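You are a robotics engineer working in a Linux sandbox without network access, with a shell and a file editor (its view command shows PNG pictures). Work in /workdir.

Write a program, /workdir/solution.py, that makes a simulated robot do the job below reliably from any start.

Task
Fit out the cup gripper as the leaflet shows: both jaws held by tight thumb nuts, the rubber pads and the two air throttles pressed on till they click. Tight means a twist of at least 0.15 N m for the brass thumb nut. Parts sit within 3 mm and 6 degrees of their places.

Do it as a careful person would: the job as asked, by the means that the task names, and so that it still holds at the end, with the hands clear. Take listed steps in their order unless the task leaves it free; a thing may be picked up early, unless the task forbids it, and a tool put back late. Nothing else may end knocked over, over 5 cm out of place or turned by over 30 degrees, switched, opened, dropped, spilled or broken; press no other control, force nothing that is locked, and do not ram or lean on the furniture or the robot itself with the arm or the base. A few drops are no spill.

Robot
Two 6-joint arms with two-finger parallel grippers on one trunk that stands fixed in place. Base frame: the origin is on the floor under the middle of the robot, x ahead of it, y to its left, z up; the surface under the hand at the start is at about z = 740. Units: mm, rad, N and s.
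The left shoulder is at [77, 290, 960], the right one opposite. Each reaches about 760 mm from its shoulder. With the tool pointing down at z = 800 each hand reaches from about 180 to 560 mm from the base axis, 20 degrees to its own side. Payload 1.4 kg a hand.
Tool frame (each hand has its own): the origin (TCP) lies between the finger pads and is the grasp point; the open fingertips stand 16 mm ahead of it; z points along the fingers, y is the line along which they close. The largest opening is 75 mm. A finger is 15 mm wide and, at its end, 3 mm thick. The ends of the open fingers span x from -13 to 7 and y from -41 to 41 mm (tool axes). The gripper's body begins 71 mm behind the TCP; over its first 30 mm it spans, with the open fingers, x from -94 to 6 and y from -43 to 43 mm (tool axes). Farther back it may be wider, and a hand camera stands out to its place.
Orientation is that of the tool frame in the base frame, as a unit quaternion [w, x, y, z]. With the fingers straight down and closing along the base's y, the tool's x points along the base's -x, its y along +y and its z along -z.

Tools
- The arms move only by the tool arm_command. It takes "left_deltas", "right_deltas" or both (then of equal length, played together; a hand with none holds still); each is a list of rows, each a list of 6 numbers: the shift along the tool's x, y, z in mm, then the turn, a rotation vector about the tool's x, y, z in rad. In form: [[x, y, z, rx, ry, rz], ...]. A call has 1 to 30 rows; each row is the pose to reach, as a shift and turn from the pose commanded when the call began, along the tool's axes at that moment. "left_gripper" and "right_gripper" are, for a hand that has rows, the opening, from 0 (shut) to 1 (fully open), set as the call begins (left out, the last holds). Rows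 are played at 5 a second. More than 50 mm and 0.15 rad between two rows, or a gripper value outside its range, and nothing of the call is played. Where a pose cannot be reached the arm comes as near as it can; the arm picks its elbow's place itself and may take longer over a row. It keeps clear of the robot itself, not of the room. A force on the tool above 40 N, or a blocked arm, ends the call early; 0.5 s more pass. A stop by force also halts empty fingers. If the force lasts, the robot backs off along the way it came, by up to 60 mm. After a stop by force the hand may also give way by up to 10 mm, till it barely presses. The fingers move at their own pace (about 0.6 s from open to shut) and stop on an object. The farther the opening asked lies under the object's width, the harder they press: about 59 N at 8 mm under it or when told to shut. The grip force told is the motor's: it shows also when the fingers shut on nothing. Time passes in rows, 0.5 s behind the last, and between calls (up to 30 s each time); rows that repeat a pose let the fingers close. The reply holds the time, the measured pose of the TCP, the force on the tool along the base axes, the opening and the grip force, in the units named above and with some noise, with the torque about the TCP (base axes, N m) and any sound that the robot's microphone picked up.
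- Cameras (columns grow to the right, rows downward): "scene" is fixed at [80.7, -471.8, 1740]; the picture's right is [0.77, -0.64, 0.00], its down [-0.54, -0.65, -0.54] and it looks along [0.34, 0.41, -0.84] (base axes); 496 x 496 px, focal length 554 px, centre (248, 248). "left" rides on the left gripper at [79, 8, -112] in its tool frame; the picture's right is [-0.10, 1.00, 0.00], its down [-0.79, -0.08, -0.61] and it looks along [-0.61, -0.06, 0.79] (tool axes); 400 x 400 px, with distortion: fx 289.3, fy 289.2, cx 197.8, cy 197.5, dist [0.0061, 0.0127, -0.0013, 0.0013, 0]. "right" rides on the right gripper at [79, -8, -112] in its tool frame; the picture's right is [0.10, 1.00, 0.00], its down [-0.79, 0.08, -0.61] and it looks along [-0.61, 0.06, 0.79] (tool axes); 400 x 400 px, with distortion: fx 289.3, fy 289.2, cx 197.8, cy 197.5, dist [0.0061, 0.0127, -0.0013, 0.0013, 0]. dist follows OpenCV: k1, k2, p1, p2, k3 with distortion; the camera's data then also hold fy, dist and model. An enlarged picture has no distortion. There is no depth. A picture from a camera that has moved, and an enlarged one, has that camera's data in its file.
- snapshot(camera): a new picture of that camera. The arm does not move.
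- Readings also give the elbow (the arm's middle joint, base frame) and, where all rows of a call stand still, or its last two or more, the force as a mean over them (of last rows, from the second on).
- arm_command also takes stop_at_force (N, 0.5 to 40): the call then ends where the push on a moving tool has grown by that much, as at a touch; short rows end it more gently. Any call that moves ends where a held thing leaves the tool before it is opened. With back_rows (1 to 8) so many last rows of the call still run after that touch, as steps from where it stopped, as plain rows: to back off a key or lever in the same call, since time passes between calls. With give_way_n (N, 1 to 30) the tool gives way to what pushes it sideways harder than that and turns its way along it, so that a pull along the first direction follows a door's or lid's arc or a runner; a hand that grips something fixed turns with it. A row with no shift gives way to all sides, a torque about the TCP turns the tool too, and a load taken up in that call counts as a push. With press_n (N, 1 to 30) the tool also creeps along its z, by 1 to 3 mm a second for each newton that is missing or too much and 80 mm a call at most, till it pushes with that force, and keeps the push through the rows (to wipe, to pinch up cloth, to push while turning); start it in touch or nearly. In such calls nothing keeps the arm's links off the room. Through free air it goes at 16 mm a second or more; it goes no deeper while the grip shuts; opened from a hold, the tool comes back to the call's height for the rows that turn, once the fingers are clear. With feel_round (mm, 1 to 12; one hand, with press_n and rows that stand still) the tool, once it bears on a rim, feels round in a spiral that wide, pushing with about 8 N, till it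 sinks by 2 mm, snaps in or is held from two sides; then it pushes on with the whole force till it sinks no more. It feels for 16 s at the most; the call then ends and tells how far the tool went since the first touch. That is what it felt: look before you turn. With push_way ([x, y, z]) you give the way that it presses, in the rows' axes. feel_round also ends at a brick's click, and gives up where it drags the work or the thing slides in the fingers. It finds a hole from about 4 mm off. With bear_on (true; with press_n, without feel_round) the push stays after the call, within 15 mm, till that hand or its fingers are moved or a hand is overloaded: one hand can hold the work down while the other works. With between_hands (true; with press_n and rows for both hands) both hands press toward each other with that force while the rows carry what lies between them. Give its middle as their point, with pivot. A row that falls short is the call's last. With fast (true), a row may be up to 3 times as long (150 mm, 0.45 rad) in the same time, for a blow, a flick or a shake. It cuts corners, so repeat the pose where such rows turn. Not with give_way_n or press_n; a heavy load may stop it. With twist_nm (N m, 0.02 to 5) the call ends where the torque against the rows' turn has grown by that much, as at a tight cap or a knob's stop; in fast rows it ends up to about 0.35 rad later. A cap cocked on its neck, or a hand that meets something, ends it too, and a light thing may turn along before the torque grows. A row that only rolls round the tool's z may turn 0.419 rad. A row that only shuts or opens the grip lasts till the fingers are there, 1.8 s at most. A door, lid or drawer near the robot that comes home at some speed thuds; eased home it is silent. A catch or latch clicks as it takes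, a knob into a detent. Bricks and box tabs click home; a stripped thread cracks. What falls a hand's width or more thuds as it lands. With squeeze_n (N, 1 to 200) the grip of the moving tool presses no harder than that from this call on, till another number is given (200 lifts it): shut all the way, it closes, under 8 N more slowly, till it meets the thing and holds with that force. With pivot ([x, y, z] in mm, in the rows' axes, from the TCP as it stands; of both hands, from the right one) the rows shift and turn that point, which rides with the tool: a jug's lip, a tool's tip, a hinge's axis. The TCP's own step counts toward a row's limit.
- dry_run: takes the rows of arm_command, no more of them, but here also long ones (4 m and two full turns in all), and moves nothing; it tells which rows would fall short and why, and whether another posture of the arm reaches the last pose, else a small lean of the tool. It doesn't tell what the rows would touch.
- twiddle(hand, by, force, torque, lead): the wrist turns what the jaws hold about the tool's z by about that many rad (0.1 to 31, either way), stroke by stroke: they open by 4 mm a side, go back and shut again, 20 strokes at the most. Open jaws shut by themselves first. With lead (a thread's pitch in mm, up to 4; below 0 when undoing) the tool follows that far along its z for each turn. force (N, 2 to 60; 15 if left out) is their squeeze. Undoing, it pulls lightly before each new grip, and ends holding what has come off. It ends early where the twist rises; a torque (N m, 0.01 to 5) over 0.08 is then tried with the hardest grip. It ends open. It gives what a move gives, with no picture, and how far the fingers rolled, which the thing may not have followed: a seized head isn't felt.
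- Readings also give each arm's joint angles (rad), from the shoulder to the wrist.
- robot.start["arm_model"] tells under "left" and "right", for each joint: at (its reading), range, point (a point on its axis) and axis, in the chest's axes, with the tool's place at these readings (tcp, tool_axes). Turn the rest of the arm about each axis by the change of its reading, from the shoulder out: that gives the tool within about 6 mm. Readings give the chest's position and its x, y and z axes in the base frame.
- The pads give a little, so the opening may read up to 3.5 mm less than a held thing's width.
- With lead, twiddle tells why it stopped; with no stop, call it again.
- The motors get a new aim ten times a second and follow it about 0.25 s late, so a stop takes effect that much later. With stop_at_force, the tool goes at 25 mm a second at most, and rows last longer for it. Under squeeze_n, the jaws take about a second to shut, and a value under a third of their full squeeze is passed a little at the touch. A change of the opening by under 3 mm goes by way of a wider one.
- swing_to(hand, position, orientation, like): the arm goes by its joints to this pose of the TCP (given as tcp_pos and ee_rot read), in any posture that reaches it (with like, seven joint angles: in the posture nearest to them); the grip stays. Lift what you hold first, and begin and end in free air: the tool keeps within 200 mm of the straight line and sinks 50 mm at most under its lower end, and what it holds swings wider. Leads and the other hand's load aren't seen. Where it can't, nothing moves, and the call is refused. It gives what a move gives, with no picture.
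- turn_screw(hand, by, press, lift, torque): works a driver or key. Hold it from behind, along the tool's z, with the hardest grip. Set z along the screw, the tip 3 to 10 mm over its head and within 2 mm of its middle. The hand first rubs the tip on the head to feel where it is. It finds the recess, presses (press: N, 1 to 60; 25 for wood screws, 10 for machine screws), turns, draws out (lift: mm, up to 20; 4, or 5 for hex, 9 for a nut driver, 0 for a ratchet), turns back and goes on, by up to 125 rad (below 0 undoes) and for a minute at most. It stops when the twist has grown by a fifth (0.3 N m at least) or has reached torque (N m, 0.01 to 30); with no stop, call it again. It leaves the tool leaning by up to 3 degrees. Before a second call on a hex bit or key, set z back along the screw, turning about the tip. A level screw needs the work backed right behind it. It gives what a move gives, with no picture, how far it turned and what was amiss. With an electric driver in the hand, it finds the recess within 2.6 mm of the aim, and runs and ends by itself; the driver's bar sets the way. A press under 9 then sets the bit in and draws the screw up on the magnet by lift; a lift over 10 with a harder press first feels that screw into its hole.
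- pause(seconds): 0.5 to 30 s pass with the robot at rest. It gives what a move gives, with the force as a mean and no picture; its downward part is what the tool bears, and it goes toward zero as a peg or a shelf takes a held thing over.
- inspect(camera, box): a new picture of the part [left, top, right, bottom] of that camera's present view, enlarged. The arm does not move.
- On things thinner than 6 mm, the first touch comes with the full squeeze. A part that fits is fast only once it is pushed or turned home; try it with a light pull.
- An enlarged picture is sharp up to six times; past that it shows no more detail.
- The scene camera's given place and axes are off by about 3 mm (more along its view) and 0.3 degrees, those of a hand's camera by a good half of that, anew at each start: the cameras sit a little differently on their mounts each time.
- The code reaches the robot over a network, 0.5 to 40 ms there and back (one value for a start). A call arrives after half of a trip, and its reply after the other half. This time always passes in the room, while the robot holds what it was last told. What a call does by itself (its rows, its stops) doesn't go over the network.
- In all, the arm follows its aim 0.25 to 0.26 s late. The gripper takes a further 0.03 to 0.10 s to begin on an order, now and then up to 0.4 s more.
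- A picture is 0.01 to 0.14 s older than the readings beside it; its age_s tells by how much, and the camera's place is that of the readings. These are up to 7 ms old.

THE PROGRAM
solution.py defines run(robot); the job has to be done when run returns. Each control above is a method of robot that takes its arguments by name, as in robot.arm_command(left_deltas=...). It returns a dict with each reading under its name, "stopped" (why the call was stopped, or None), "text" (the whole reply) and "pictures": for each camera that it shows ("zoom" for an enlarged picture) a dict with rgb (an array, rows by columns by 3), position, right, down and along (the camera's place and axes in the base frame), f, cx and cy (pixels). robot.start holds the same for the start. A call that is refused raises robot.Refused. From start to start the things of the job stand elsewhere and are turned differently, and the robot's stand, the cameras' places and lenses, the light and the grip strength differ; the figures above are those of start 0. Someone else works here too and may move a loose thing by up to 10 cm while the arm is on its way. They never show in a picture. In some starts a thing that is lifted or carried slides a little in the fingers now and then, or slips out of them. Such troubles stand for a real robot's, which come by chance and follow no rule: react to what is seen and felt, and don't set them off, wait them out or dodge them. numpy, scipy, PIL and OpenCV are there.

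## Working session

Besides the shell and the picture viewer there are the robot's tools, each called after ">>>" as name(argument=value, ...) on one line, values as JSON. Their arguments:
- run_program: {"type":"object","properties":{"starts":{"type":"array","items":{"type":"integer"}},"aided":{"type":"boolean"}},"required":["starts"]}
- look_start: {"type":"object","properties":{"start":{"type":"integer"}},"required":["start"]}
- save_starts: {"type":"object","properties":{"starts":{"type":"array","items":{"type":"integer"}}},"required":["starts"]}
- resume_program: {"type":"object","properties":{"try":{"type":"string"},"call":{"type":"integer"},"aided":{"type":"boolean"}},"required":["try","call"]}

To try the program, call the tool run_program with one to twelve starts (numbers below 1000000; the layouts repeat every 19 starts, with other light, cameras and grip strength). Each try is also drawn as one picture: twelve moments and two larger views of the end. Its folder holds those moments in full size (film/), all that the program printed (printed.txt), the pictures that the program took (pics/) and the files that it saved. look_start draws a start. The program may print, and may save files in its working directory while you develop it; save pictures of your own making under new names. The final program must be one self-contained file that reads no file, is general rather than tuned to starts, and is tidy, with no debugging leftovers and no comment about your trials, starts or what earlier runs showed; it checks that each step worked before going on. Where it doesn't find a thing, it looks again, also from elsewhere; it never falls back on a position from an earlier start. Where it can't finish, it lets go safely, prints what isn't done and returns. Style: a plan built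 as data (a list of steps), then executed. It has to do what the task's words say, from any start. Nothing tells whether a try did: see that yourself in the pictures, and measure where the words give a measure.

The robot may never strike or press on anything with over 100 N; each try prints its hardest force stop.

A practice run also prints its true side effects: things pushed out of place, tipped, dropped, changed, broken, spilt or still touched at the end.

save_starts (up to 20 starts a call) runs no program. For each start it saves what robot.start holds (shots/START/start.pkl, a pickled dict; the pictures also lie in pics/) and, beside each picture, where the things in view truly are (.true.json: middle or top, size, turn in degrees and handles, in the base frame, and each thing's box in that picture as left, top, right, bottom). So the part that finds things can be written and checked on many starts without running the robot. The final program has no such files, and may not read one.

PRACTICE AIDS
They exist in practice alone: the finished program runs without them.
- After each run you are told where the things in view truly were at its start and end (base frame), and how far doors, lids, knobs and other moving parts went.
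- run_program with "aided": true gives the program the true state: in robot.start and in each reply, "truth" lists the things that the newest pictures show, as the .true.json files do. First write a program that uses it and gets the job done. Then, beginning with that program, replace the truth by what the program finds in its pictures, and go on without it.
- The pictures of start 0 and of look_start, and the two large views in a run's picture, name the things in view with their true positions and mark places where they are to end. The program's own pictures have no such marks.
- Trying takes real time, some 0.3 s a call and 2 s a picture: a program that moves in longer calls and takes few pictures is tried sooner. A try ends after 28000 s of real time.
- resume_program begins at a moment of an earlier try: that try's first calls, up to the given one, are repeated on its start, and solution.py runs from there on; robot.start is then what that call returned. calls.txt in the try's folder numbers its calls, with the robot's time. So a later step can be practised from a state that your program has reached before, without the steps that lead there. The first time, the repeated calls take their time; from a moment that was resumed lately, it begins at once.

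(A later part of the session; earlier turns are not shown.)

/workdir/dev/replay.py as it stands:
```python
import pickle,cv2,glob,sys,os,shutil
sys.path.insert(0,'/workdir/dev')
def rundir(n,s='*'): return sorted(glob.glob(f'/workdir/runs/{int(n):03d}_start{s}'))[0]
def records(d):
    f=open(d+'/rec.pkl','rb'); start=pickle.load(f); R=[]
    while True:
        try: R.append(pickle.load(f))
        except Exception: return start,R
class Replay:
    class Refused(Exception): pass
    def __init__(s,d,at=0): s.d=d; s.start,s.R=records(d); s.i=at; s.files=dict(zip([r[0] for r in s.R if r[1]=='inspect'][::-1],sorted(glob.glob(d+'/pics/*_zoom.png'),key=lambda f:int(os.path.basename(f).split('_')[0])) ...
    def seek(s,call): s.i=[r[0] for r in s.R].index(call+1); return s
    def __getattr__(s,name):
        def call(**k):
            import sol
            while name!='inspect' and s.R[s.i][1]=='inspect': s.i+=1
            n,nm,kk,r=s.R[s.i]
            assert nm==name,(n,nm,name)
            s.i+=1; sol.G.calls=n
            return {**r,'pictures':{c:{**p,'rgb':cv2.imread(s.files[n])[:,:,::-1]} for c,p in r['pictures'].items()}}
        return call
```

```bash
cd /workdir && cat src/e_bench.py
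```

```text
# ---------------------------------------------------------------- knowing where things are

SIGHT = np.array([-0.39, 0, 0.92])          # in the tool frame: where the fingers leave the camera's view free
FIXTURE_VIEWS = ((400, 0.45, 0.0), (290, 0.25, 0.45), (330, 0.6, -0.45))      # distance, tilt, yaw
FIXTURE_SEARCH = ((590, 30), (590, 160), (590, -130), (470, 0), (700, 0))
LOOKOUTS = ((330, 90), (560, 300), (400, 400), (520, 480), (680, 280), (470, 170), (270, 260), (680, 130))


class Bench:
    """Both arms, and what is known of the things on the table."""

    def __init__(self, robot):
        self.arms = [Arm(robot, 'left'), Arm(robot, 'right')]
        self.fixture = None
        self.fitted = {}                    # the parts on the fixture, by the names of their steps
        self.loose = []
        self.sightings = []                 # arm, joint readings, and its hand's pose in the fixture's frame

    @property
    def built(self):
        return [self.fixture, *self.fitted.values()] if self.fixture else []

    def use(self, arm):
        """Gets the other arm out of the way."""
        self.arms[arm is self.arms[0]].park()

    def look_from_above(self, arm, point, wish=(300, 0.2, 0.0)):
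        """Aims the camera at a point from about the wished distance, tilt and yaw."""
        self.use(arm)
        choices = np.array(list(itertools.product(np.arange(250, 560, 25), np.arange(-0.2, 0.85, 0.1),
                                                  np.arange(-0.9, 1, 0.15))))
        distance, tilt, yaw = choices.T
        yaw = yaw + np.arctan2(point[Y] - arm.base[Y], point[X] - arm.base[X])
        target = arm.mount[:3, 3] + distance[:, None] * SIGHT
        poses = shift(*point) @ turn(Z, yaw) @ turn(Y, -tilt) @ DOWN @ shift(*-target.T)
        cost = arm.strain(poses) + (((choices - wish) / (60, 0.25, 0.3)) ** 2).sum(1)
        cost += 100 * ((poses @ PINCH)[:, Z, 3] < CRUISE)
        arm.opening = FULL_OPENING
        arm.travel(poses[cost.argmin()], wait=True)

    def survey(self):
        """Finds the fixture, corrects both arms' readings on it, and finds the loose parts."""
        for arm in self.arms[::-1]:
            for x, y in FIXTURE_SEARCH:
                if self.fixture is None:
                    self.look_from_above(arm, (x, y, TABLE + 30), FIXTURE_VIEWS[0])
                    arm.find_fingers()
                    self.fixture = self.spot_fixture(arm)
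            if self.fixture is None:
                raise Setback('the cup gripper was not found')
            for wish in FIXTURE_VIEWS:
                self.look_from_above(arm, self.fixture.centre, wish)
                arm.find_fingers()
                if seen := self.spot_fixture(arm):
                    self.sightings.append((arm, arm.solve(arm.reading), inv(seen.pose) @ arm.pose))
                    self.calibrate()
                    self.scan(arm)
            if not any(sighting[0] is arm for sighting in self.sightings):
                raise Setback(f'the {arm.side} camera does not make out the cup gripper')
            for x, y in LOOKOUTS[:3]:
                self.look_from_above(arm, (x, y * arm.sign, TABLE), (400, 0.2, 0))
                self.scan(arm)

    def spot_fixture(self, arm):
        """Finds the fixture in a picture, starting from its blue and red port marks."""
        view, hand, solids = arm.look(), arm.hand, fixture_solids()
        marks = {'blue': [], 'red': []}
        for colour, pixels in view.blobs([hand]):
            if colour in marks and 25 < len(pixels) < 1500:
                marks[colour].append(view.on_level(pixels, TABLE + BODY_TOP).mean(0))
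        poses = [self.fixture.pose] if self.fixture else []
        for blue, red in itertools.product(*marks.values()):
            if 50 < norm(blue - red) < 85:
                yaw = np.arctan2(red[X] - blue[X], blue[Y] - red[Y])
                poses.append(shift(*(blue + red) / 2) @ turn(Z, yaw) @ shift(-PORT_X, 0, -BODY_TOP))
        options = [Thing(solids, pose) for pose in poses]
        return best_match([view], options, [hand], (20, 20, 20, 0.06, 0.06, 0.1), 16, least=100)

    def calibrate(self):
        """Fits the joints' offsets and the fixture's place to all sightings so far."""
        def misses(values):
            self.arms[0].offsets, self.arms[1].offsets = values[:6], values[6:12]
            self.fixture.pose = shift(*values[12:14], TABLE) @ turn(Z, values[14])
            errors = [to_row(inv(arm.frames(angles + arm.offsets)[-1]) @ self.fixture.pose @ hand)
                      for arm, angles, hand in self.sightings]
            return np.r_[np.ravel(errors / np.repeat([0.8, 0.003], 3)), values[:12] / 0.025]

        first = np.r_[np.zeros(12), self.fixture.pose[:2, 3], heading(self.fixture.pose)]
        misses(least_squares(misses, first, loss='soft_l1', f_scale=2, x_scale='jac').x)
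        note('calib', self.arms[0].offsets * 1e3, self.arms[1].offsets * 1e3, to_row(self.fixture.pose), np.abs(misses(np.r_[self.arms[0].offsets, self.arms[1].offsets, self.fixture.pose[:2, 3], heading(self.fixture.pose)])[:-12].reshape(-1, 6)).max(0))  #DBG

    def scan(self, arm):
        """Brings the list of loose parts up to date for what the camera shows; returns new finds."""
        view, screens = arm.look(), [arm.hand, *self.built]
        confirmed, fresh = [], []
        for colour, pixels in view.blobs(screens):
            ground = view.on_level(pixels, TABLE + 8)
            known = [part for part in self.loose + fresh if np.median(part.distance(ground)) < 8]
            options = [Thing(kind.solids, pose, kind) for kind in KINDS if kind.colour == colour
                       for pose in guesses(kind, view, pixels)]
            confirmed += known
            if not known and best_match([view], options, screens, STANDING, 8, quality=0.45):
                if part := best_match([arm.look(ground, 15)], options, screens, STANDING, 4):
                    fresh.append(part)
                    note('found', part.kind.name, part.centre, heading(part.pose)); obs(arm, part)  #DBG
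        for part in self.loose:  #DBG
            if not (part in confirmed or not view.shows(part.points, screens, 15).all()): note('gone', part.kind.name, part.centre)  #DBG
        self.loose = fresh + [part for part in self.loose
                              if part in confirmed or not view.shows(part.points, screens, 15).all()]
        return fresh

    def find(self, kind):
        """Returns a loose part of that kind that has just been seen where it was seen before."""
        lookouts = [(x, y * sign, TABLE) for x, y in LOOKOUTS for sign in (1, -1)]
        for _ in range(len(lookouts) + 6):
            known = [part for part in self.loose if part.kind is kind]
            if known:
                part = min(known, key=lambda part: norm(part.centre - self.fixture.centre))
                self.loose.remove(part)
                point, wish = part.centre, (300, 0.2, 0)
            elif lookouts:
                point, wish = lookouts.pop(0), (400, 0.2, 0)
            else:
                break
            arm = self.arms[int(point[Y] < 0)]
            self.look_from_above(arm, point, wish)
            for part in self.scan(arm):
                if known and part.kind is kind and norm(part.centre - point) < 20:
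                    return part
        raise Setback(f'no {kind.name} was found')


# ---------------------------------------------------------------- choosing grips

# One carry: the hand's pose in the part's frame, and the part's poses at both ends.
Leg = namedtuple('Leg', 'cost arm grip start end final')
TILTS = np.r_[-0.1:0.65:0.1, 0.66:1.01:0.0425]
SPINS = np.arange(-np.pi, np.pi, np.pi / 18)
RELAY_SPOTS = list(itertools.product(range(290, 471, 45), range(-200, 201, 50)))
RELAY_COST = 3.0
PLAY = 18.0                                 # how much wider than a part the fingers open


def grips(kind):
    """The poses of the hand in a part's frame in which it can hold that part."""
    heights = kind.grip_z + 6.5 * (np.cos(TILTS) + np.abs(np.sin(TILTS)))
    return np.vstack([stance(kind.grip_x, 0, heights, yaw, TILTS) for yaw in ((0,) if kind.round else (0, np.pi))])


def crowding(poses, opening, things):
    """How near the hand comes to things in each pose; 100 and more where it would touch."""
    local = hand_points(opening)
    points = local @ poses[:, :3, :3].transpose(0, 2, 1) + poses[:, None, :3, 3]
    need = np.clip(0.04 * (8 - local[:, Z]), 0, 6)
    cost = np.zeros(len(poses))
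    for distance in (points[..., Z] - TABLE + 3, *(thing.distance(points) for thing in things)):
        slack = (distance - need).min(1)
        cost += np.where(slack < 0, 100 - slack, 4 * np.exp(-np.abs(slack) / 5))
    return cost


def handling(arm, kind, poses, things):
    """For each of a part's poses and each grip: the cost, and the part's pose as best spun for it."""
    spun = poses[:, None] @ turn(Z, SPINS if kind.round else np.zeros(1))
    hands = spun[:, :, None] @ grips(kind)
    cost = arm.strain(hands) + 20 * (1 + hands[..., Z, Z]) ** 2
    within = cost < 100
    cost[within] += crowding(hands[within], kind.width + PLAY, things)
    return cost.min(1), np.take_along_axis(spun, cost.argmin(1)[..., None, None], 1)


def swing_range(arm, kind, seat, grip, things):
    """The widest run of spins in which an arm can hold a round part on its seat with that grip."""
    hands = seat @ turn(Z, SPINS) @ grip
    free = (arm.strain(hands) + crowding(hands, kind.width + PLAY, things) < 100) & (arm.room(hands)[:, 2] > 0.1)
    runs = [SPINS[list(run)] for ok, run in itertools.groupby(range(len(free)), free.__getitem__) if ok]
    return max(runs, key=len, default=SPINS[:1])


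def plan_leg(bench, part, seat):
    """The next carry toward a seat: straight there, or to a spot on the table for a new grip."""
    kind, things = part.kind, bench.built + [other for other in bench.loose if other is not part]
    picks = {arm: handling(arm, kind, part.pose[None], things) for arm in bench.arms}
    places = {arm: handling(arm, kind, seat[None], things) for arm in bench.arms}
    for arm, (index, grip) in itertools.product(bench.arms, enumerate(grips(kind)) if kind is NUT else ()):
        spins = swing_range(arm, kind, seat, grip, things)
        places[arm][0][0, index] += 8 / (np.ptp(spins) + 0.01)
        places[arm][1][0, index] = seat @ turn(Z, spins[-1])

    def best(arm, cost, ends, final):
        total = picks[arm][0] + cost
        end, grip = np.unravel_index(total.argmin(), total.shape)
        return Leg(total.min(), arm, grips(kind)[grip], picks[arm][1][0, grip], ends[end, grip], final)

    legs = [best(arm, *places[arm], True) for arm in bench.arms]
    ideal = sum(min(cost.min() for cost, _ in table.values()) for table in (picks, places))
    if min(leg.cost for leg in legs) > ideal + RELAY_COST:
        spots = np.array([shift(x, y, TABLE) @ turn(Z, yaw) @ shift(*-part.middle[:2])
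                          for x, y in RELAY_SPOTS for yaw in ((0,) if kind.round else SPINS[::3])])
        corners = np.array([apply(spot, part.corners) for spot in spots])
        spots = spots[np.all([thing.distance(corners).min(1) > 25 for thing in things], 0)]
        stops = {arm: handling(arm, kind, spots, things) for arm in bench.arms}
        onward = np.min([(stops[arm][0] + places[arm][0]).min(1) for arm in bench.arms], 0)
        onward = RELAY_COST + np.minimum(onward, 40 + onward / 20)
        legs += [best(arm, stops[arm][0] + onward[:, None], stops[arm][1], False) for arm in bench.arms]
    leg = min(legs, key=lambda leg: leg.cost)
    note('leg', kind.name, np.array([l.cost for l in legs]), leg.arm.side, 'tilt', np.arccos(-leg.grip[2, 2]), 'from', leg.start[:3, 3], heading(leg.start), 'to', leg.end[:3, 3], heading(leg.end), leg.final)  #DBG
    if leg.cost >= 100:
        raise Setback(f'no hand gets at the {kind.name}')
    return leg
```

```bash
cd /workdir && cat src/f_skills.py src/g_plan.py dev/hooks.py dev/ed.py; cat /tmp/e.py
```

```text
# ---------------------------------------------------------------- handling parts

IN_HAND = (2, 0.7, 2, 0.01, 0.06, 0.02)     # how far a part may be from where it was gripped
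ON_FIXTURE = (1.5, 1.5, 3, 0.03, 0.03, 0.04)


def pick(bench, part, leg):
    """Closes in on a part, looking at it again at each stage, and lifts it. False if it has moved."""
    arm, kind = leg.arm, part.kind
    bench.use(arm)
    part.pose, arm.opening = leg.start, kind.width + PLAY
    arm.travel(arm.raised(part.pose @ leg.grip, 2 * part.middle[Z] + 8), wait=True)
    for stage in range(4):
        screens = [arm.hand, *bench.built, *(other for other in bench.loose if other is not part)]
        seen = best_match([arm.look(part.points, 10)], [Thing(kind.solids, part.pose)], screens, STANDING, 7, 0.55)
        if seen is None:
            arm.move(arm.aloft(arm.pose))
            return False
        part.pose = seen.pose
        miss = (part.pose @ leg.grip - arm.pose)[:3, 3]
        note('pick', stage, 'miss', miss, 'part', to_row(part.pose)); obs(arm, part)  #DBG
        if np.abs(miss).max() < 1.6:
            break
        arm.move(part.pose @ leg.grip, pace=0.35, settle=True)
    arm.grip(0.0)
    note('gripped', arm.read('width'), arm.read('grasp_force'))  #DBG
    if not -4.5 < arm.read('width') - kind.width < 2.5:
        raise Setback(f'the fingers did not close on the {kind.name}')
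    bench.loose.remove(part)
    held = inv(arm.pose) @ part.pose
    arm.held = Thing(kind.solids, shift(y=-apply(held, (kind.grip_x, 0, kind.grip_z))[Y]) @ held, kind)
    arm.move(arm.raised(arm.pose, 25), pace=0.4)
    check_grip(arm, [arm.look(arm.load.points, 8)], [])
    return True


def check_grip(arm, views, screens):
    """Measures how the held part sits between the fingers."""
    kept = match(views, [arm.load], [arm.hand, *screens], np.multiply(IN_HAND, 0.03), 0.4)
    slid = match(views, [arm.load], [arm.hand, *screens], IN_HAND, 5)
    found = slid if slid.quality > kept.quality + 0.15 else kept
    note('held', kept.quality, slid.quality, to_row(inv(arm.load.pose) @ found.motion @ arm.load.pose) * SC)  #DBG
    if found.quality < 0.45:
        raise Setback(f'the {arm.held.kind.name} does not sit in the fingers as it was taken')
    arm.held.pose = inv(arm.pose) @ found.motion @ arm.load.pose


def let_go(arm):
    """Opens the fingers, draws the hand up and returns the part."""
    part, arm.held = arm.load, None
    arm.grip(part.kind.width + PLAY)
    arm.move(arm.raised(arm.pose, 2 * part.middle[Z] + 5), pace=0.4)
    return part


def set_down(bench, arm, spot):
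    goal = spot @ inv(arm.held.pose)
    arm.travel(arm.raised(goal, 15), wait=True)
    check_grip(arm, [arm.look(arm.load.points, 8)], [])
    arm.move(shift(z=-3) @ spot @ inv(arm.held.pose), pace=0.2, settle=True)
    note('set down', to_row(arm.load.pose), arm.read('force'))  #DBG
    bench.loose.append(let_go(arm))


def fetch(bench, kind, seat):
    """Gets a part into a hand that can put it on the seat; returns that last leg of its way."""
    part = None
    for _ in range(8):
        part = part or bench.find(kind)
        leg = plan_leg(bench, part, seat)
        if not pick(bench, part, leg):
            part = None
        elif leg.final:
            return leg
        else:
            set_down(bench, leg.arm, leg.end)
            part = bench.loose[-1]
    raise Setback(f'the {kind.name} could not be picked up')


def take_bearings(bench, arm, thing, screens=()):
    """Corrects the arm's pose against the fixture, as it shows round a thing; returns the views."""
    views = [arm.look(), arm.look(np.vstack([thing.points, *(other.points for other in screens)]), 6)]
    found = match(views, bench.built, [arm.hand, *screens], (3, 3, 3, 0.006, 0.006, 0.006), 4, thing.pose)
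    note('bearings', round(found.quality, 2), found.count, (found.motion @ thing.pose - thing.pose)[:3, 3], to_row(found.motion)[3:] * 1e3)  #DBG
    if found.quality < 0.4 or found.surprise > 5:
        raise Setback('the cup gripper does not show as it should')
    arm.skew = inv(found.motion) @ arm.skew
    for view in views:
        view.place(arm.pose @ arm.mount)
    return views


def sight(bench, arm, seat):
    """Looks at the held part and its seat; returns the part's pose in the seat's frame."""
    check_grip(arm, take_bearings(bench, arm, Thing(arm.held.solids, seat), [arm.load])[1:], [])
    note('sight', to_row(inv(seat) @ arm.load.pose) * SC, 'F', arm.read('force'))  #DBG
    return inv(seat) @ arm.load.pose


def line_up(bench, arm, seat):
    """Brings the held part to just above the pin that it goes on."""
    entry = arm.held.kind.entry
    sight(bench, arm, seat)
    for _ in range(2):
        arm.move(seat @ shift(z=entry + 4) @ inv(arm.held.pose), pace=0.25, settle=True)
        if norm(sight(bench, arm, seat)[:2, 3]) < 1.5:
            break


def lower(arm, seat, heights, forces, circle=0.0, shake=0.5):
    """Lowers the held part through heights over its seat, pressing, circling and shaking a little."""
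    heights, forces, circle = np.broadcast_arrays(heights, forces, circle)
    rows = []
    for row, (height, force, radius) in enumerate(zip(heights, forces, circle)):
        goal = seat @ shift(radius * np.cos(row), radius * np.sin(row), height) @ inv(arm.held.pose)
        rows.append(arm.pressing(goal, -force * UP) + shake * SHAKE * (-1) ** row * (row < len(heights) - 1))
    arm.play(rows)
    note('lower', heights[-1], forces[-1], to_row(inv(seat) @ arm.load.pose) * SC, 'F', arm.read('force'), sounds(arm))  #DBG
    return (inv(seat) @ arm.load.pose)[Z, 3]


def inspect_seated(bench, arm, part, seat):
    """Measures a part that has been let go; returns its pose in the seat's frame."""
    views = take_bearings(bench, arm, part, [part])
    if not best_match(views[1:], [part], [arm.hand, *bench.built], ON_FIXTURE, 4, 0.5):
        raise Setback(f'the {part.kind.name} is not where it was put')
    note('seated', to_row(inv(seat) @ part.pose) * SC)  #DBG
    return inv(seat) @ part.pose


def seat_jaw(bench, step, seat):
    leg = fetch(bench, step.kind, seat)
    arm, entry = leg.arm, step.kind.entry
    arm.travel(arm.raised(leg.end @ inv(arm.held.pose), entry + 14), wait=True)
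    checkpoint(bench, 'hover ' + step.name, leg=leg)  #DBG
    line_up(bench, arm, leg.end)
    lower(arm, leg.end, np.linspace(entry + 2, entry - 6, 8), 0)
    sight(bench, arm, leg.end)
    lower(arm, leg.end, np.linspace(entry - 6, 9, 10), 0.5, 2 * np.sin(np.linspace(0, np.pi, 10)))
    sight(bench, arm, leg.end)
    lower(arm, leg.end, np.linspace(8, 0, 10), 0.5)
    lower(arm, leg.end, 0, np.linspace(1, 4, 8))
    sight(bench, arm, leg.end)
    lower(arm, leg.end, 0, np.linspace(3, 0, 4))
    part = let_go(arm)
    inspect_seated(bench, arm, part, seat)
    bench.fitted[step.name] = part


# ---------------------------------------------------------------- the job

# Each step puts a part of a kind at a place in the frame of the fixture, or of a part fitted before.
Step = namedtuple('Step', 'name skill kind on place')
PLAN = [
    Step('left jaw', seat_jaw, LEFT_JAW, None, (STUD_X, SLIDER_Y, SLIDER_TOP)),
    Step('right jaw', seat_jaw, RIGHT_JAW, None, (STUD_X, -SLIDER_Y, SLIDER_TOP)),
]


def run(robot):
    bench = Bench(robot)
    bench.survey()
    for step in PLAN:
        checkpoint(bench, 'begin ' + step.name)  #DBG
        step.skill(bench, step, (bench.fitted[step.on] if step.on else bench.fixture).pose @ shift(*step.place))
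    checkpoint(bench, 'end')  #DBG
    for arm in bench.arms:
        arm.park()


# ======== development hooks ========
import pickle, os, time, traceback, io, re
np.set_printoptions(precision=2, suppress=True, linewidth=220)
SC = np.array([1, 1, 1, 1e3, 1e3, 1e3])
class G: real = {}; calls = 0; clock = 0; log = None; rec = None; nsk = 0; sketch = True; out = '.'
def note(*a):
    if G.log is None: G.log = open(G.out + '/notes.txt', 'w')
    print(f'[{G.calls} {G.clock:.0f}s]', *[round(float(x), 3) if isinstance(x, (float, np.floating)) else x for x in a], file=G.log, flush=True)
def sounds(arm): return {k: v for k, v in arm.reply.items() if not re.match('left_|right_|chest|left joints|right joints|pictures|text|truth|clock|stop', k)}
def sketch(views, things, screens, motion, hits, row):
    if not G.sketch: return
    moved = [Thing(t.solids, motion @ t.pose) for t in things]; ims = []
    for v in views:
        im = cv2.resize((255 * (v.image / 255.) ** 0.7).astype(np.uint8), None, fx=1.5, fy=1.5, interpolation=cv2.INTER_CUBIC)
        s = max(2, 0.3 * v.focal / norm(moved[0].centre - v.eye))
        P, n, d, w = find_edges(v, moved, screens, s); uv = v.pixels(P); r = d - dot(uv, n)
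        for p, ri, wi in zip(uv, r, w): cv2.circle(im, tuple(np.round(((p + .5) * 1.5 - .5) * 16).astype(int).tolist()), 18, (0, 255, 0) if abs(ri) < .6 * s and wi > .15 else (255, 0, 255), -1, cv2.LINE_AA, 4)
        im = np.ascontiguousarray(im[::-1, ::-1])
        cv2.putText(im, f'{G.calls} q{sum(hits) / max(len(hits), 20):.2f} n{len(hits)} {(row * SC).round(1).tolist()}', (4, 20), 0, .55, (0, 255, 255), 1); ims.append(im)
    os.makedirs(G.out + '/sk', exist_ok=True); G.nsk += 1
    cv2.imwrite(f'{G.out}/sk/{G.calls:04d}_{G.nsk:04d}.jpg', np.hstack(ims)[:, :, ::-1])
class Tap:
    def __init__(s, robot):
        s.r = robot; s.start = robot.start; s.Refused = robot.Refused; G.rec = open('rec.pkl', 'wb'); pickle.dump(dict(robot.start), G.rec)
    def __getattr__(s, name):
        def call(**k):
            t = time.time(); r = getattr(s.r, name)(**k); G.real[name] = G.real.get(name, 0) + time.time() - t; G.calls += 1; G.clock = r.get('clock', G.clock)
            pickle.dump((G.calls, name, k, {**r, 'pictures': {c: {a: b for a, b in p.items() if a != 'rgb'} for c, p in r.get('pictures', {}).items()}}), G.rec); G.rec.flush()
            return r
        return call
class Pk(pickle.Pickler):
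    def persistent_id(s, o):
        if type(o).__name__ in ('Tap', 'Replay'): return 'robot'
        if isinstance(o, Kind): return 'kind:' + o.name
        if isinstance(o, type) and globals().get(o.__name__) is o and o.__module__ == Thing.__module__: return 'cls:' + o.__name__
def unpk(path, robot):
    class U(pickle.Unpickler):
        def persistent_load(s, i): return robot if i == 'robot' else next(k for k in KINDS if k.name == i[5:]) if i[:5] == 'kind:' else globals()[i[4:]]
    return U(open(path, 'rb')).load()
def obs(arm, part):
    with open(G.out + '/obs.pkl', 'ab') as f: pickle.dump((G.calls, arm.sign, arm.solve(arm.reading), part.kind.name, apply(inv(arm.pose), part.centre), part.middle[2]), f)
_match, _vinit = match, View.__init__
def _v(s, picture, pose): _vinit(s, picture, pose); s.call = G.calls
View.__init__ = _v
def match(views, things, screens, spread, reach, frame=None):
    m = _match(views, things, screens, spread, reach, frame)
    if G.rec:
        nm = lambda t: (next((k.name for k in KINDS if k.solids is t.solids), None) or (t.kind.name if t.kind else 'fixture' if len(t.solids) > 12 else round(2 * (t.solids[1].corners[0, 1] - FINGER[0, 2]), 2)), t.pose)
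        with open('matches.pkl', 'ab') as f: pickle.dump(dict(views=[(v.call, v.focal, v.middle, v.axes, v.eye) for v in views], things=[nm(t) for t in things], screens=[nm(t) for t in screens], spread=spread, reach=reach, frame=frame, m=tuple(m), by=[f.name for f in traceback.extract_stack()[-5:-1]]), f)
    return m
def checkpoint(bench, tag, **k):
    note('CHECKPOINT', tag); os.makedirs(G.out + '/ck', exist_ok=True)
    try: Pk(open(f'{G.out}/ck/{G.calls}.pkl', 'wb')).dump(dict(bench=bench, tag=tag, **k))
    except Exception as e: note('no checkpoint', repr(e))
_run = run
def run(robot):
    t = time.process_time()
    try: (globals().get('experiment') or _run)(Tap(robot))
    except Exception: note(traceback.format_exc()); print(traceback.format_exc()[-100:])
    note('cpu', time.process_time() - t, {k: round(v) for k, v in G.real.items()})
import sys
def ed(f,*pairs):
    import glob
    p=glob.glob(f'/workdir/src/{f}_*.py')[0] if len(f)==1 else f
    s=open(p).read()
    for a,b in zip(pairs[::2],pairs[1::2]):
        assert s.count(a)==1,(f,s.count(a),a)
        s=s.replace(a,b)
    open(p,'w').write(s)
def experiment(robot):
    bench = unpk('/workdir/runs/012_start0/ck/175.pkl', robot)['bench']; G.calls = 175
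    seat = bench.fixture.pose @ shift(STUD_X, -SLIDER_Y, SLIDER_TOP + JAW_HEIGHT)
    leg = fetch(bench, NUT, seat); arm, entry = leg.arm, NUT.entry
    arm.travel(arm.raised(leg.end @ inv(arm.held.pose), entry + 14), wait=True)
    line_up(bench, arm, leg.end)
    lower(arm, leg.end, np.linspace(entry + 2, 5, 8), np.linspace(-3, 3, 8).clip(0))
    z = sight(bench, arm, leg.end)[2, 3]
    span = np.ptp(swing_range(arm, NUT, leg.end, leg.grip, bench.built)); note('span', span)
    ease = lambda n: (1 - np.cos(np.arange(1, n + 1) * np.pi / n)) / 2
    nut = arm.load; grip = inv(arm.held.pose); arm.held = None
    def gap():
        try:
            views = take_bearings(bench, arm, nut, [nut])
        except Setback: return 0
        nut.pose = seat @ shift(z=(inv(seat) @ nut.pose)[2, 3])
        m = match(views[1:], [nut], [arm.hand, *bench.built], (.1, .1, 3, .003, .003, .003), 4); nut.pose = m.motion @ nut.pose
        note('GAP', m.quality, to_row(inv(seat) @ nut.pose) * SC, 'hand', to_row(inv(seat) @ arm.pose @ inv(leg.grip)) * SC); return (inv(seat) @ nut.pose)[2, 3]
    def swing(a0, a1, z, g, F=0, n=7, **k):
        arm.play([arm.pressing(leg.end @ turn(Z, -(a0 + (a1 - a0) * u)) @ shift(z=z) @ g, -F * UP * (u < 1)) for u in ease(n)], fast=True, **k)
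        note('swing', a1, arm.read('torque'), arm.read('force'), arm.read('width'), arm.read('grasp_force'), sounds(arm), to_row(inv(leg.end @ turn(Z, -a1)) @ arm.pose @ inv(g)) * SC)
    swing(0, span, z, grip, 2); arm.grip(NUT.width + 9); gap()
    swing(span, 0, 2, leg.grip, n=6); arm.grip(NUT.width - 3.5); swing(0, span, 2, leg.grip, n=6); arm.grip(NUT.width + 6); z = gap()
    swing(span, span / 2, 0, leg.grip, n=5)
    mid = leg.end @ turn(Z, -span / 2)
    for A, F, n in ((8, 1, 6), (8, 2.5, 6), (8, 2.5, 4), (8, 2.5, 8), (11, 2.5, 6), (11, 2.5, 4), (11, 4, 6), (9, 2.5, 6), (9, 2.5, 6), (9, 2.5, 6)):
        th = np.arange(24) * 2 * np.pi / n + np.pi / n
        arm.play([arm.pressing(mid @ shift(A * np.cos(t), 3 * np.sin(t), 0) @ leg.grip, F * np.sin(t) * mid[:3, 1]) for t in th] + [arm.angles(mid @ leg.grip)])
        note('shuffle', A, F, n, sounds(arm)); z0, z = z, gap()
        if z < .5 and z0 - z < .1: break
    a = span / 2
    for under in (3, 3, 3, 3.5, 4.5, 6, 21.4):
        swing(a, 0, -1, leg.grip, n=6); arm.grip(NUT.width - under); a = span
        swing(0, span / 2, -1, leg.grip, n=5); arm.look(nut.points, 5); swing(span / 2, span, -1, leg.grip, n=5); arm.grip(NUT.width + 9); gap()
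```

```bash
cd /workdir && ls . runs runs/015* start0/pics | head -120; cat runs/015*/notes.txt | cut -c1-220 | tail -70
```

```text
.:
build.sh
dev
pics
runs
shots
solution.py
src
start0

runs:
002_start1
003_start1
004_start18
005_start0
006_start1
006_start20
007_start0
007_start1
007_start10
007_start11
007_start2
007_start3
007_start4
007_start5
007_start6
007_start7
007_start8
007_start9
008_start12
008_start13
008_start14
008_start15
008_start16
008_start17
008_start18
009_start19
010_start5
011_start5
011_start8
012_start0
012_start1
012_start3
012_start9
013_start0
014_start0
015_start0

runs/015_start0:
calls.txt
film
film.png
matches.pkl
notes.txt
obs.pkl
pics
printed.txt
rec.pkl
sk
solution.py

start0/pics:
000_left.json
000_left.png
000_right.json
000_right.png
000_scene.json
000_scene.png
[206 220s] swing 1.396 [0.01 0.04 0.07] [ 6.4  4.2 -0.1] 20.5 16.9 {} [0.93 1.31 5.53 7.4  1.01 0.45]
[209 222s] bearings 0.84 349 [-0.4   0.75 -0.23] [ 2.78 -0.74  2.06]
[209 222s] GAP 0.725 [ 0.01  0.13  5.74  2.01 -0.56  0.  ] hand [   1.8    -0.23    5.15    5.34    2.76 -178.07]
[210 224s] swing 0.698 [ 0.01 -0.01  0.01] [ 4.9  3.  -0.6] 27.5 0.1 {} [-0.64  1.62 -2.87 -2.44  2.18 -2.76]
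[211 229s] shuffle 8 1 6 {}
[213 229s] bearings 0.77 377 [0.04 0.99 0.58] [-4.37  3.68  0.08]
[213 229s] GAP 0.583 [ 0.05 -0.09  5.33  0.34 -0.97  0.  ] hand [  0.14  -2.79  -3.98   1.73   1.23 517.01]
[214 235s] shuffle 8 2.5 6 {}
[216 235s] bearings 0.8 390 [ 0.25 -0.71  0.19] [-0.6   0.21 -1.24]
[216 235s] GAP 0.717 [-0.04 -0.06  5.22  0.44  0.22  0.  ] hand [ -1.51  -1.25  -3.02  -1.7    7.26 523.12]
[217 241s] shuffle 8 2.5 4 {}
[219 241s] bearings 0.78 390 [-0.37  0.76  0.16] [-0.16 -2.24  1.54]
[219 241s] GAP 0.767 [-0.05 -0.06  5.26  1.41  0.41  0.  ] hand [ -0.9   -1.52  -3.28  -0.92  11.3  521.77]
[220 247s] shuffle 8 2.5 8 {}
[222 247s] bearings 0.76 381 [-0.2   0.5   0.05] [2.39 1.37 1.02]
[222 247s] GAP 0.617 [-0.06  0.06  5.05  2.2  -0.12  0.  ] hand [ -0.14  -1.88  -3.71  -5.53   8.73 519.89]
[223 253s] shuffle 11 2.5 6 {}
[225 253s] bearings 0.8 399 [-0.14 -0.2  -1.23] [-5.45  0.68  0.6 ]
[225 253s] GAP 0.583 [-0.04  0.    4.68  0.13 -1.32  0.  ] hand [ -0.65  -1.13  -3.68  -1.8    3.99 523.22]
[226 259s] shuffle 11 2.5 4 {}
[228 259s] bearings 0.77 383 [ 0.32 -0.4   0.64] [ 2.32 -0.6  -0.77]
[228 259s] GAP 0.6 [-0.05  0.05  4.68  1.06  0.44  0.  ] hand [ -0.48  -0.61  -3.95  -5.76  11.61 523.41]
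[229 265s] shuffle 11 4 6 {}
[231 265s] bearings 0.81 382 [ 1.21 -2.19  0.71] [ 2.03 -1.01 -1.74]
[231 265s] GAP 0.633 [ 0.07 -0.1   4.42  0.58 -1.25  0.  ] hand [ -0.41  -0.46  -3.83  -3.52   9.34 519.98]
[232 271s] shuffle 9 2.5 6 {}
[234 271s] bearings 0.77 390 [-1.01  2.19 -0.55] [-2.03  1.55 -0.27]
[234 271s] GAP 0.6 [ 0.04 -0.12  4.29  0.32 -0.25 -0.  ] hand [ -0.47  -2.9   -2.87  -1.47   4.67 524.85]
[235 277s] shuffle 9 2.5 6 {}
[237 277s] bearings 0.77 387 [-0.63  0.36  0.46] [-0.59 -1.63 -0.62]
[237 277s] GAP 0.667 [-0.04  0.01  4.17  1.31  1.12  0.  ] hand [ -0.03  -1.56  -3.96  -3.53  10.63 522.23]
[238 283s] shuffle 9 2.5 6 {}
[240 283s] bearings 0.76 390 [ 0.4  -0.09 -0.42] [ 0.94 -1.2   1.12]
[240 283s] GAP 0.658 [-0.01  0.    4.02  2.41 -0.32  0.  ] hand [ -1.54  -1.43  -3.91  -7.25   8.29 517.59]
[241 285s] swing 0 [-0.01  0.02  0.02] [-3.  -0.6  0.3] 27.5 0.2 {} [ 0.89  1.1   1.54 -4.52 -3.38 -4.03]
[243 288s] swing 0.698 [ 0.11 -0.05  0.08] [-6.1 -4.1  0.3] 20.7 16.9 {} [  2.45  -0.01   1.82  -0.31 -13.82  -0.18]
[245 289s] swing 1.396 [ 0.04 -0.05  0.09] [-4.9 -5.  -0.7] 20.7 17.1 {} [ 2.57 -0.58  2.1   3.67 -3.55 -6.02]
[248 290s] bearings 0.82 346 [ 0.05 -1.   -0.1 ] [ 3.21 -0.67  0.04]
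[248 290s] GAP 0.717 [-0.04 -0.01  3.96 -0.32 -1.31  0.  ] hand [   2.84   -0.49    2.41    2.65   -6.03 -181.9 ]
[249 293s] swing 0 [-0.03  0.   -0.02] [-6.  -2.  -0.8] 29.8 0.0 {} [ 1.05  1.38  0.74 -3.67 -1.31  5.29]
[251 295s] swing 0.698 [-0.03  0.08 -0.01] [2.7 1.1 1.7] 20.2 15.2 {} [  2.33   0.36   1.71   0.56 -11.31   3.59]
[253 296s] swing 1.396 [ 0.02 -0.08  0.04] [-3.2 -2.7 -0.3] 20.2 14.8 {} [ 1.81  0.09  1.33  4.32 -7.6   1.53]
[256 298s] bearings 0.74 343 [-0.05 -0.2  -0.3 ] [ 0.02  0.86 -0.84]
[256 298s] GAP 0.617 [-0.02  0.09  3.72  0.72 -0.64  0.  ] hand [   2.15   -0.42    1.54    4.38   -8.81 -174.02]
[257 300s] swing 0 [ 0.   -0.02 -0.04] [-6.  -1.6 -0.4] 30.1 0.0 {} [ 0.29  0.81  1.03  0.99 -0.6  -0.74]
[259 302s] swing 0.698 [-0.05  0.04  0.04] [3.  1.  1.4] 20.3 11.5 {} [  2.47   0.51   1.91   0.94 -11.54   2.14]
[261 304s] swing 1.396 [ 0.03 -0.05  0.05] [-2.9 -3.6 -0.3] 20.3 12.2 {} [ 1.92  0.32  1.83  5.13 -8.39  0.51]
[264 305s] bearings 0.67 349 [ 0.11 -0.13  0.08] [1.7  0.52 1.27]
[264 305s] GAP 0.758 [-0.03  0.05  3.54  0.02 -1.58  0.  ] hand [   2.24   -0.39    1.66    2.72   -9.47 -175.28]
[265 308s] swing 0 [ 0.01 -0.04 -0.06] [-7.9 -2.5 -1.4] 30.7 0.0 {} [ 1.2   1.43  1.06 -0.6  -1.1  -3.96]
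[267 310s] swing 0.698 [-0.02  0.02  0.06] [0.8 0.3 1.3] 20.7 19.7 {} [  2.9    0.4    1.76  -0.02 -14.75   8.43]
[269 312s] swing 1.396 [ 0.07 -0.01  0.06] [-6.4 -5.2  0.4] 20.7 18.8 {} [  1.76   0.82   1.67   3.68 -11.05  -0.7 ]
[272 313s] bearings 0.67 347 [-0.27  0.07  0.01] [-0.15  0.01  1.9 ]
[272 313s] GAP 0.675 [ 0.03  0.21  3.22 -0.11 -0.55  0.  ] hand [   2.79   -0.24    1.87    4.7   -13.24 -176.38]
[273 315s] swing 0 [-0.02 -0.02 -0.02] [-7.  -1.3  0.1] 30.8 0.0 {} [ 0.97  1.    1.05  1.11 -0.98 -2.29]
[275 318s] swing 0.698 [ 0.01 -0.02  0.04] [1.  0.4 1.5] 20.9 28.9 {} [ 2.81  0.42  1.81 -3.32 -8.54  2.14]
[277 319s] swing 1.396 [-0.01 -0.11  0.04] [-7.9 -5.2  0.4] 20.9 27.8 {} [ 1.64  0.65  1.45  2.8  -9.28  5.51]
[280 321s] bearings 0.66 345 [ 0.18  0.09 -0.08] [-1.31 -1.43 -3.41]
[280 321s] GAP 0.733 [-0.02 -0.01  3.16  0.79 -1.01  0.  ] hand [   2.18   -0.33    1.73    3.87   -9.84 -167.43]
[281 323s] swing 0 [ 0.02 -0.01 -0.1 ] [-3.4 -0.8 -0.6] 30.0 0.1 {} [ 1.04  1.69  1.73 -6.53  0.34  1.19]
[283 326s] swing 0.698 [-0.06 -0.1   0.1 ] [-1.9 -1.7  0.8] 20.7 35.5 {} [ 2.84  0.43  1.98 -2.29 -8.48  7.84]
[285 328s] swing 1.396 [ 0.15 -0.19  0.06] [-7.8 -6.1  0. ] 20.7 35.4 {} [  2.26   0.44   2.05  -0.76 -11.77   5.1 ]
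[288 329s] bearings 0.64 341 [ 0.02 -0.03 -0.12] [1.99 0.06 2.06]
[288 329s] GAP 0.633 [-0.05 -0.04  2.98 -0.92 -0.31 -0.  ] hand [   2.68   -0.39    2.36   -1.9   -11.9  -170.79]
[289 331s] swing 0 [ 0.01 -0.04 -0.03] [-8.1 -1.8 -1.1] 30.8 0.1 {} [ 1.43  0.81  1.34 -6.67  0.94  2.3 ]
[291 333s] swing 0.698 [-0.05 -0.09  0.05] [-2.5 -1.4 -0.2] 20.0 58.9 {} [ 2.62  0.29  2.07 -1.41 -4.37 12.92]
[293 335s] swing 1.396 [-0.06 -0.16  0.08] [-6.7 -5.7  0.4] 20.0 59.3 {} [ 1.74  0.81  2.05  2.74 -9.84  5.05]
[296 337s] bearings 0.63 337 [ 0.54 -0.85 -0.05] [ 0.06  0.26 -4.51]
[296 337s] GAP 0.725 [ 0.02  0.12  2.85  1.59 -0.67  0.  ] hand [   2.52   -0.34    2.8     2.54  -10.31 -166.84]
[296 337s] cpu 12.485 {'arm_command': 411, 'inspect': 65}
```

View /workdir/start0/pics/000_scene.png

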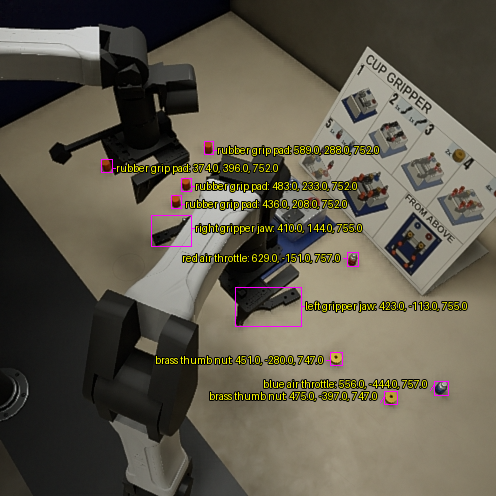

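```bash
cd /workdir && ls pics runs/015_start0/film runs/015_start0/pics | head -60; cat dev/sk.py; tail -12 runs/015_start0/calls.txt | cut -c1-200; cat runs/015_start0/printed.txt; nproc; free -g
```

```text
pics:

runs/015_start0/film:
00_183s.png
01_194s.png
02_206s.png
03_218s.png
04_229s.png
05_247s.png
06_265s.png
07_283s.png
08_298s.png
09_315s.png
10_332s.png
11_337s.png

runs/015_start0/pics:
202_zoom.json
202_zoom.png
204_zoom.json
204_zoom.png
205_zoom.json
205_zoom.png
206_zoom.json
206_zoom.png
207_zoom.json
207_zoom.png
209_zoom.json
209_zoom.png
212_zoom.json
212_zoom.png
215_zoom.json
215_zoom.png
217_zoom.json
217_zoom.png
218_zoom.json
218_zoom.png
221_zoom.json
221_zoom.png
222_zoom.json
222_zoom.png
224_zoom.json
224_zoom.png
225_zoom.json
225_zoom.png
227_zoom.json
227_zoom.png
228_zoom.json
228_zoom.png
231_zoom.json
231_zoom.png
232_zoom.json
232_zoom.png
238_zoom.json
238_zoom.png
239_zoom.json
239_zoom.png
243_zoom.json
243_zoom.png
244_zoom.json
#!/usr/bin/env python3
# sk.py ncol size item... ; item = run:start:call[:k] (sketch) or run:start:pCALL (plain picture)
import sys,glob,cv2,numpy as np
sys.path.insert(0,'/workdir/dev')
from util import mont
from replay import rundir,Replay
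ims=[];lab=[]
for it in sys.argv[3:]:
    r,s,cs,*k=it.split(':'); d='/tmp' if r=='t' else rundir(r,s)
    for c in cs.split(','):
        if c[0]=='p':
            FL=Replay(d).files; a,_,b=c[1:].partition('-')
            for n in range(int(a),int(b or a)+1):
                for f in [f for k_,f in FL.items() if k_==n]: ims.append((255*(cv2.imread(f)[::-1,::-1,::-1]/255.)**.75).astype(np.uint8)); lab.append(f'{s}:{n}')
        else:
            F=sorted(glob.glob(f'{d}/sk/{int(c):04d}_*.jpg'))
            for f in ([F[int(k[0])]] if k else F):
                im=cv2.imread(f)[:,:,::-1]
                for j in range(im.shape[1]//600): ims.append(im[:,600*j:600*j+600]); lab.append('')
mont(ims,int(sys.argv[1]),int(sys.argv[2]),'/tmp/a.png',lab); print(len(ims))
285 327.6 s arm_command
286 328.9 s arm_command
287 328.9 s inspect
288 328.9 s inspect
289 331.0 s arm_command
290 331.9 s arm_command
291 333.4 s arm_command
292 333.4 s inspect
293 335.1 s arm_command
294 336.9 s arm_command
295 336.9 s inspect
296 336.9 s inspect
2
               total        used        free      shared  buff/cache   available
Mem:               3           0           3           0           0           3
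Swap:              0           0           0
```

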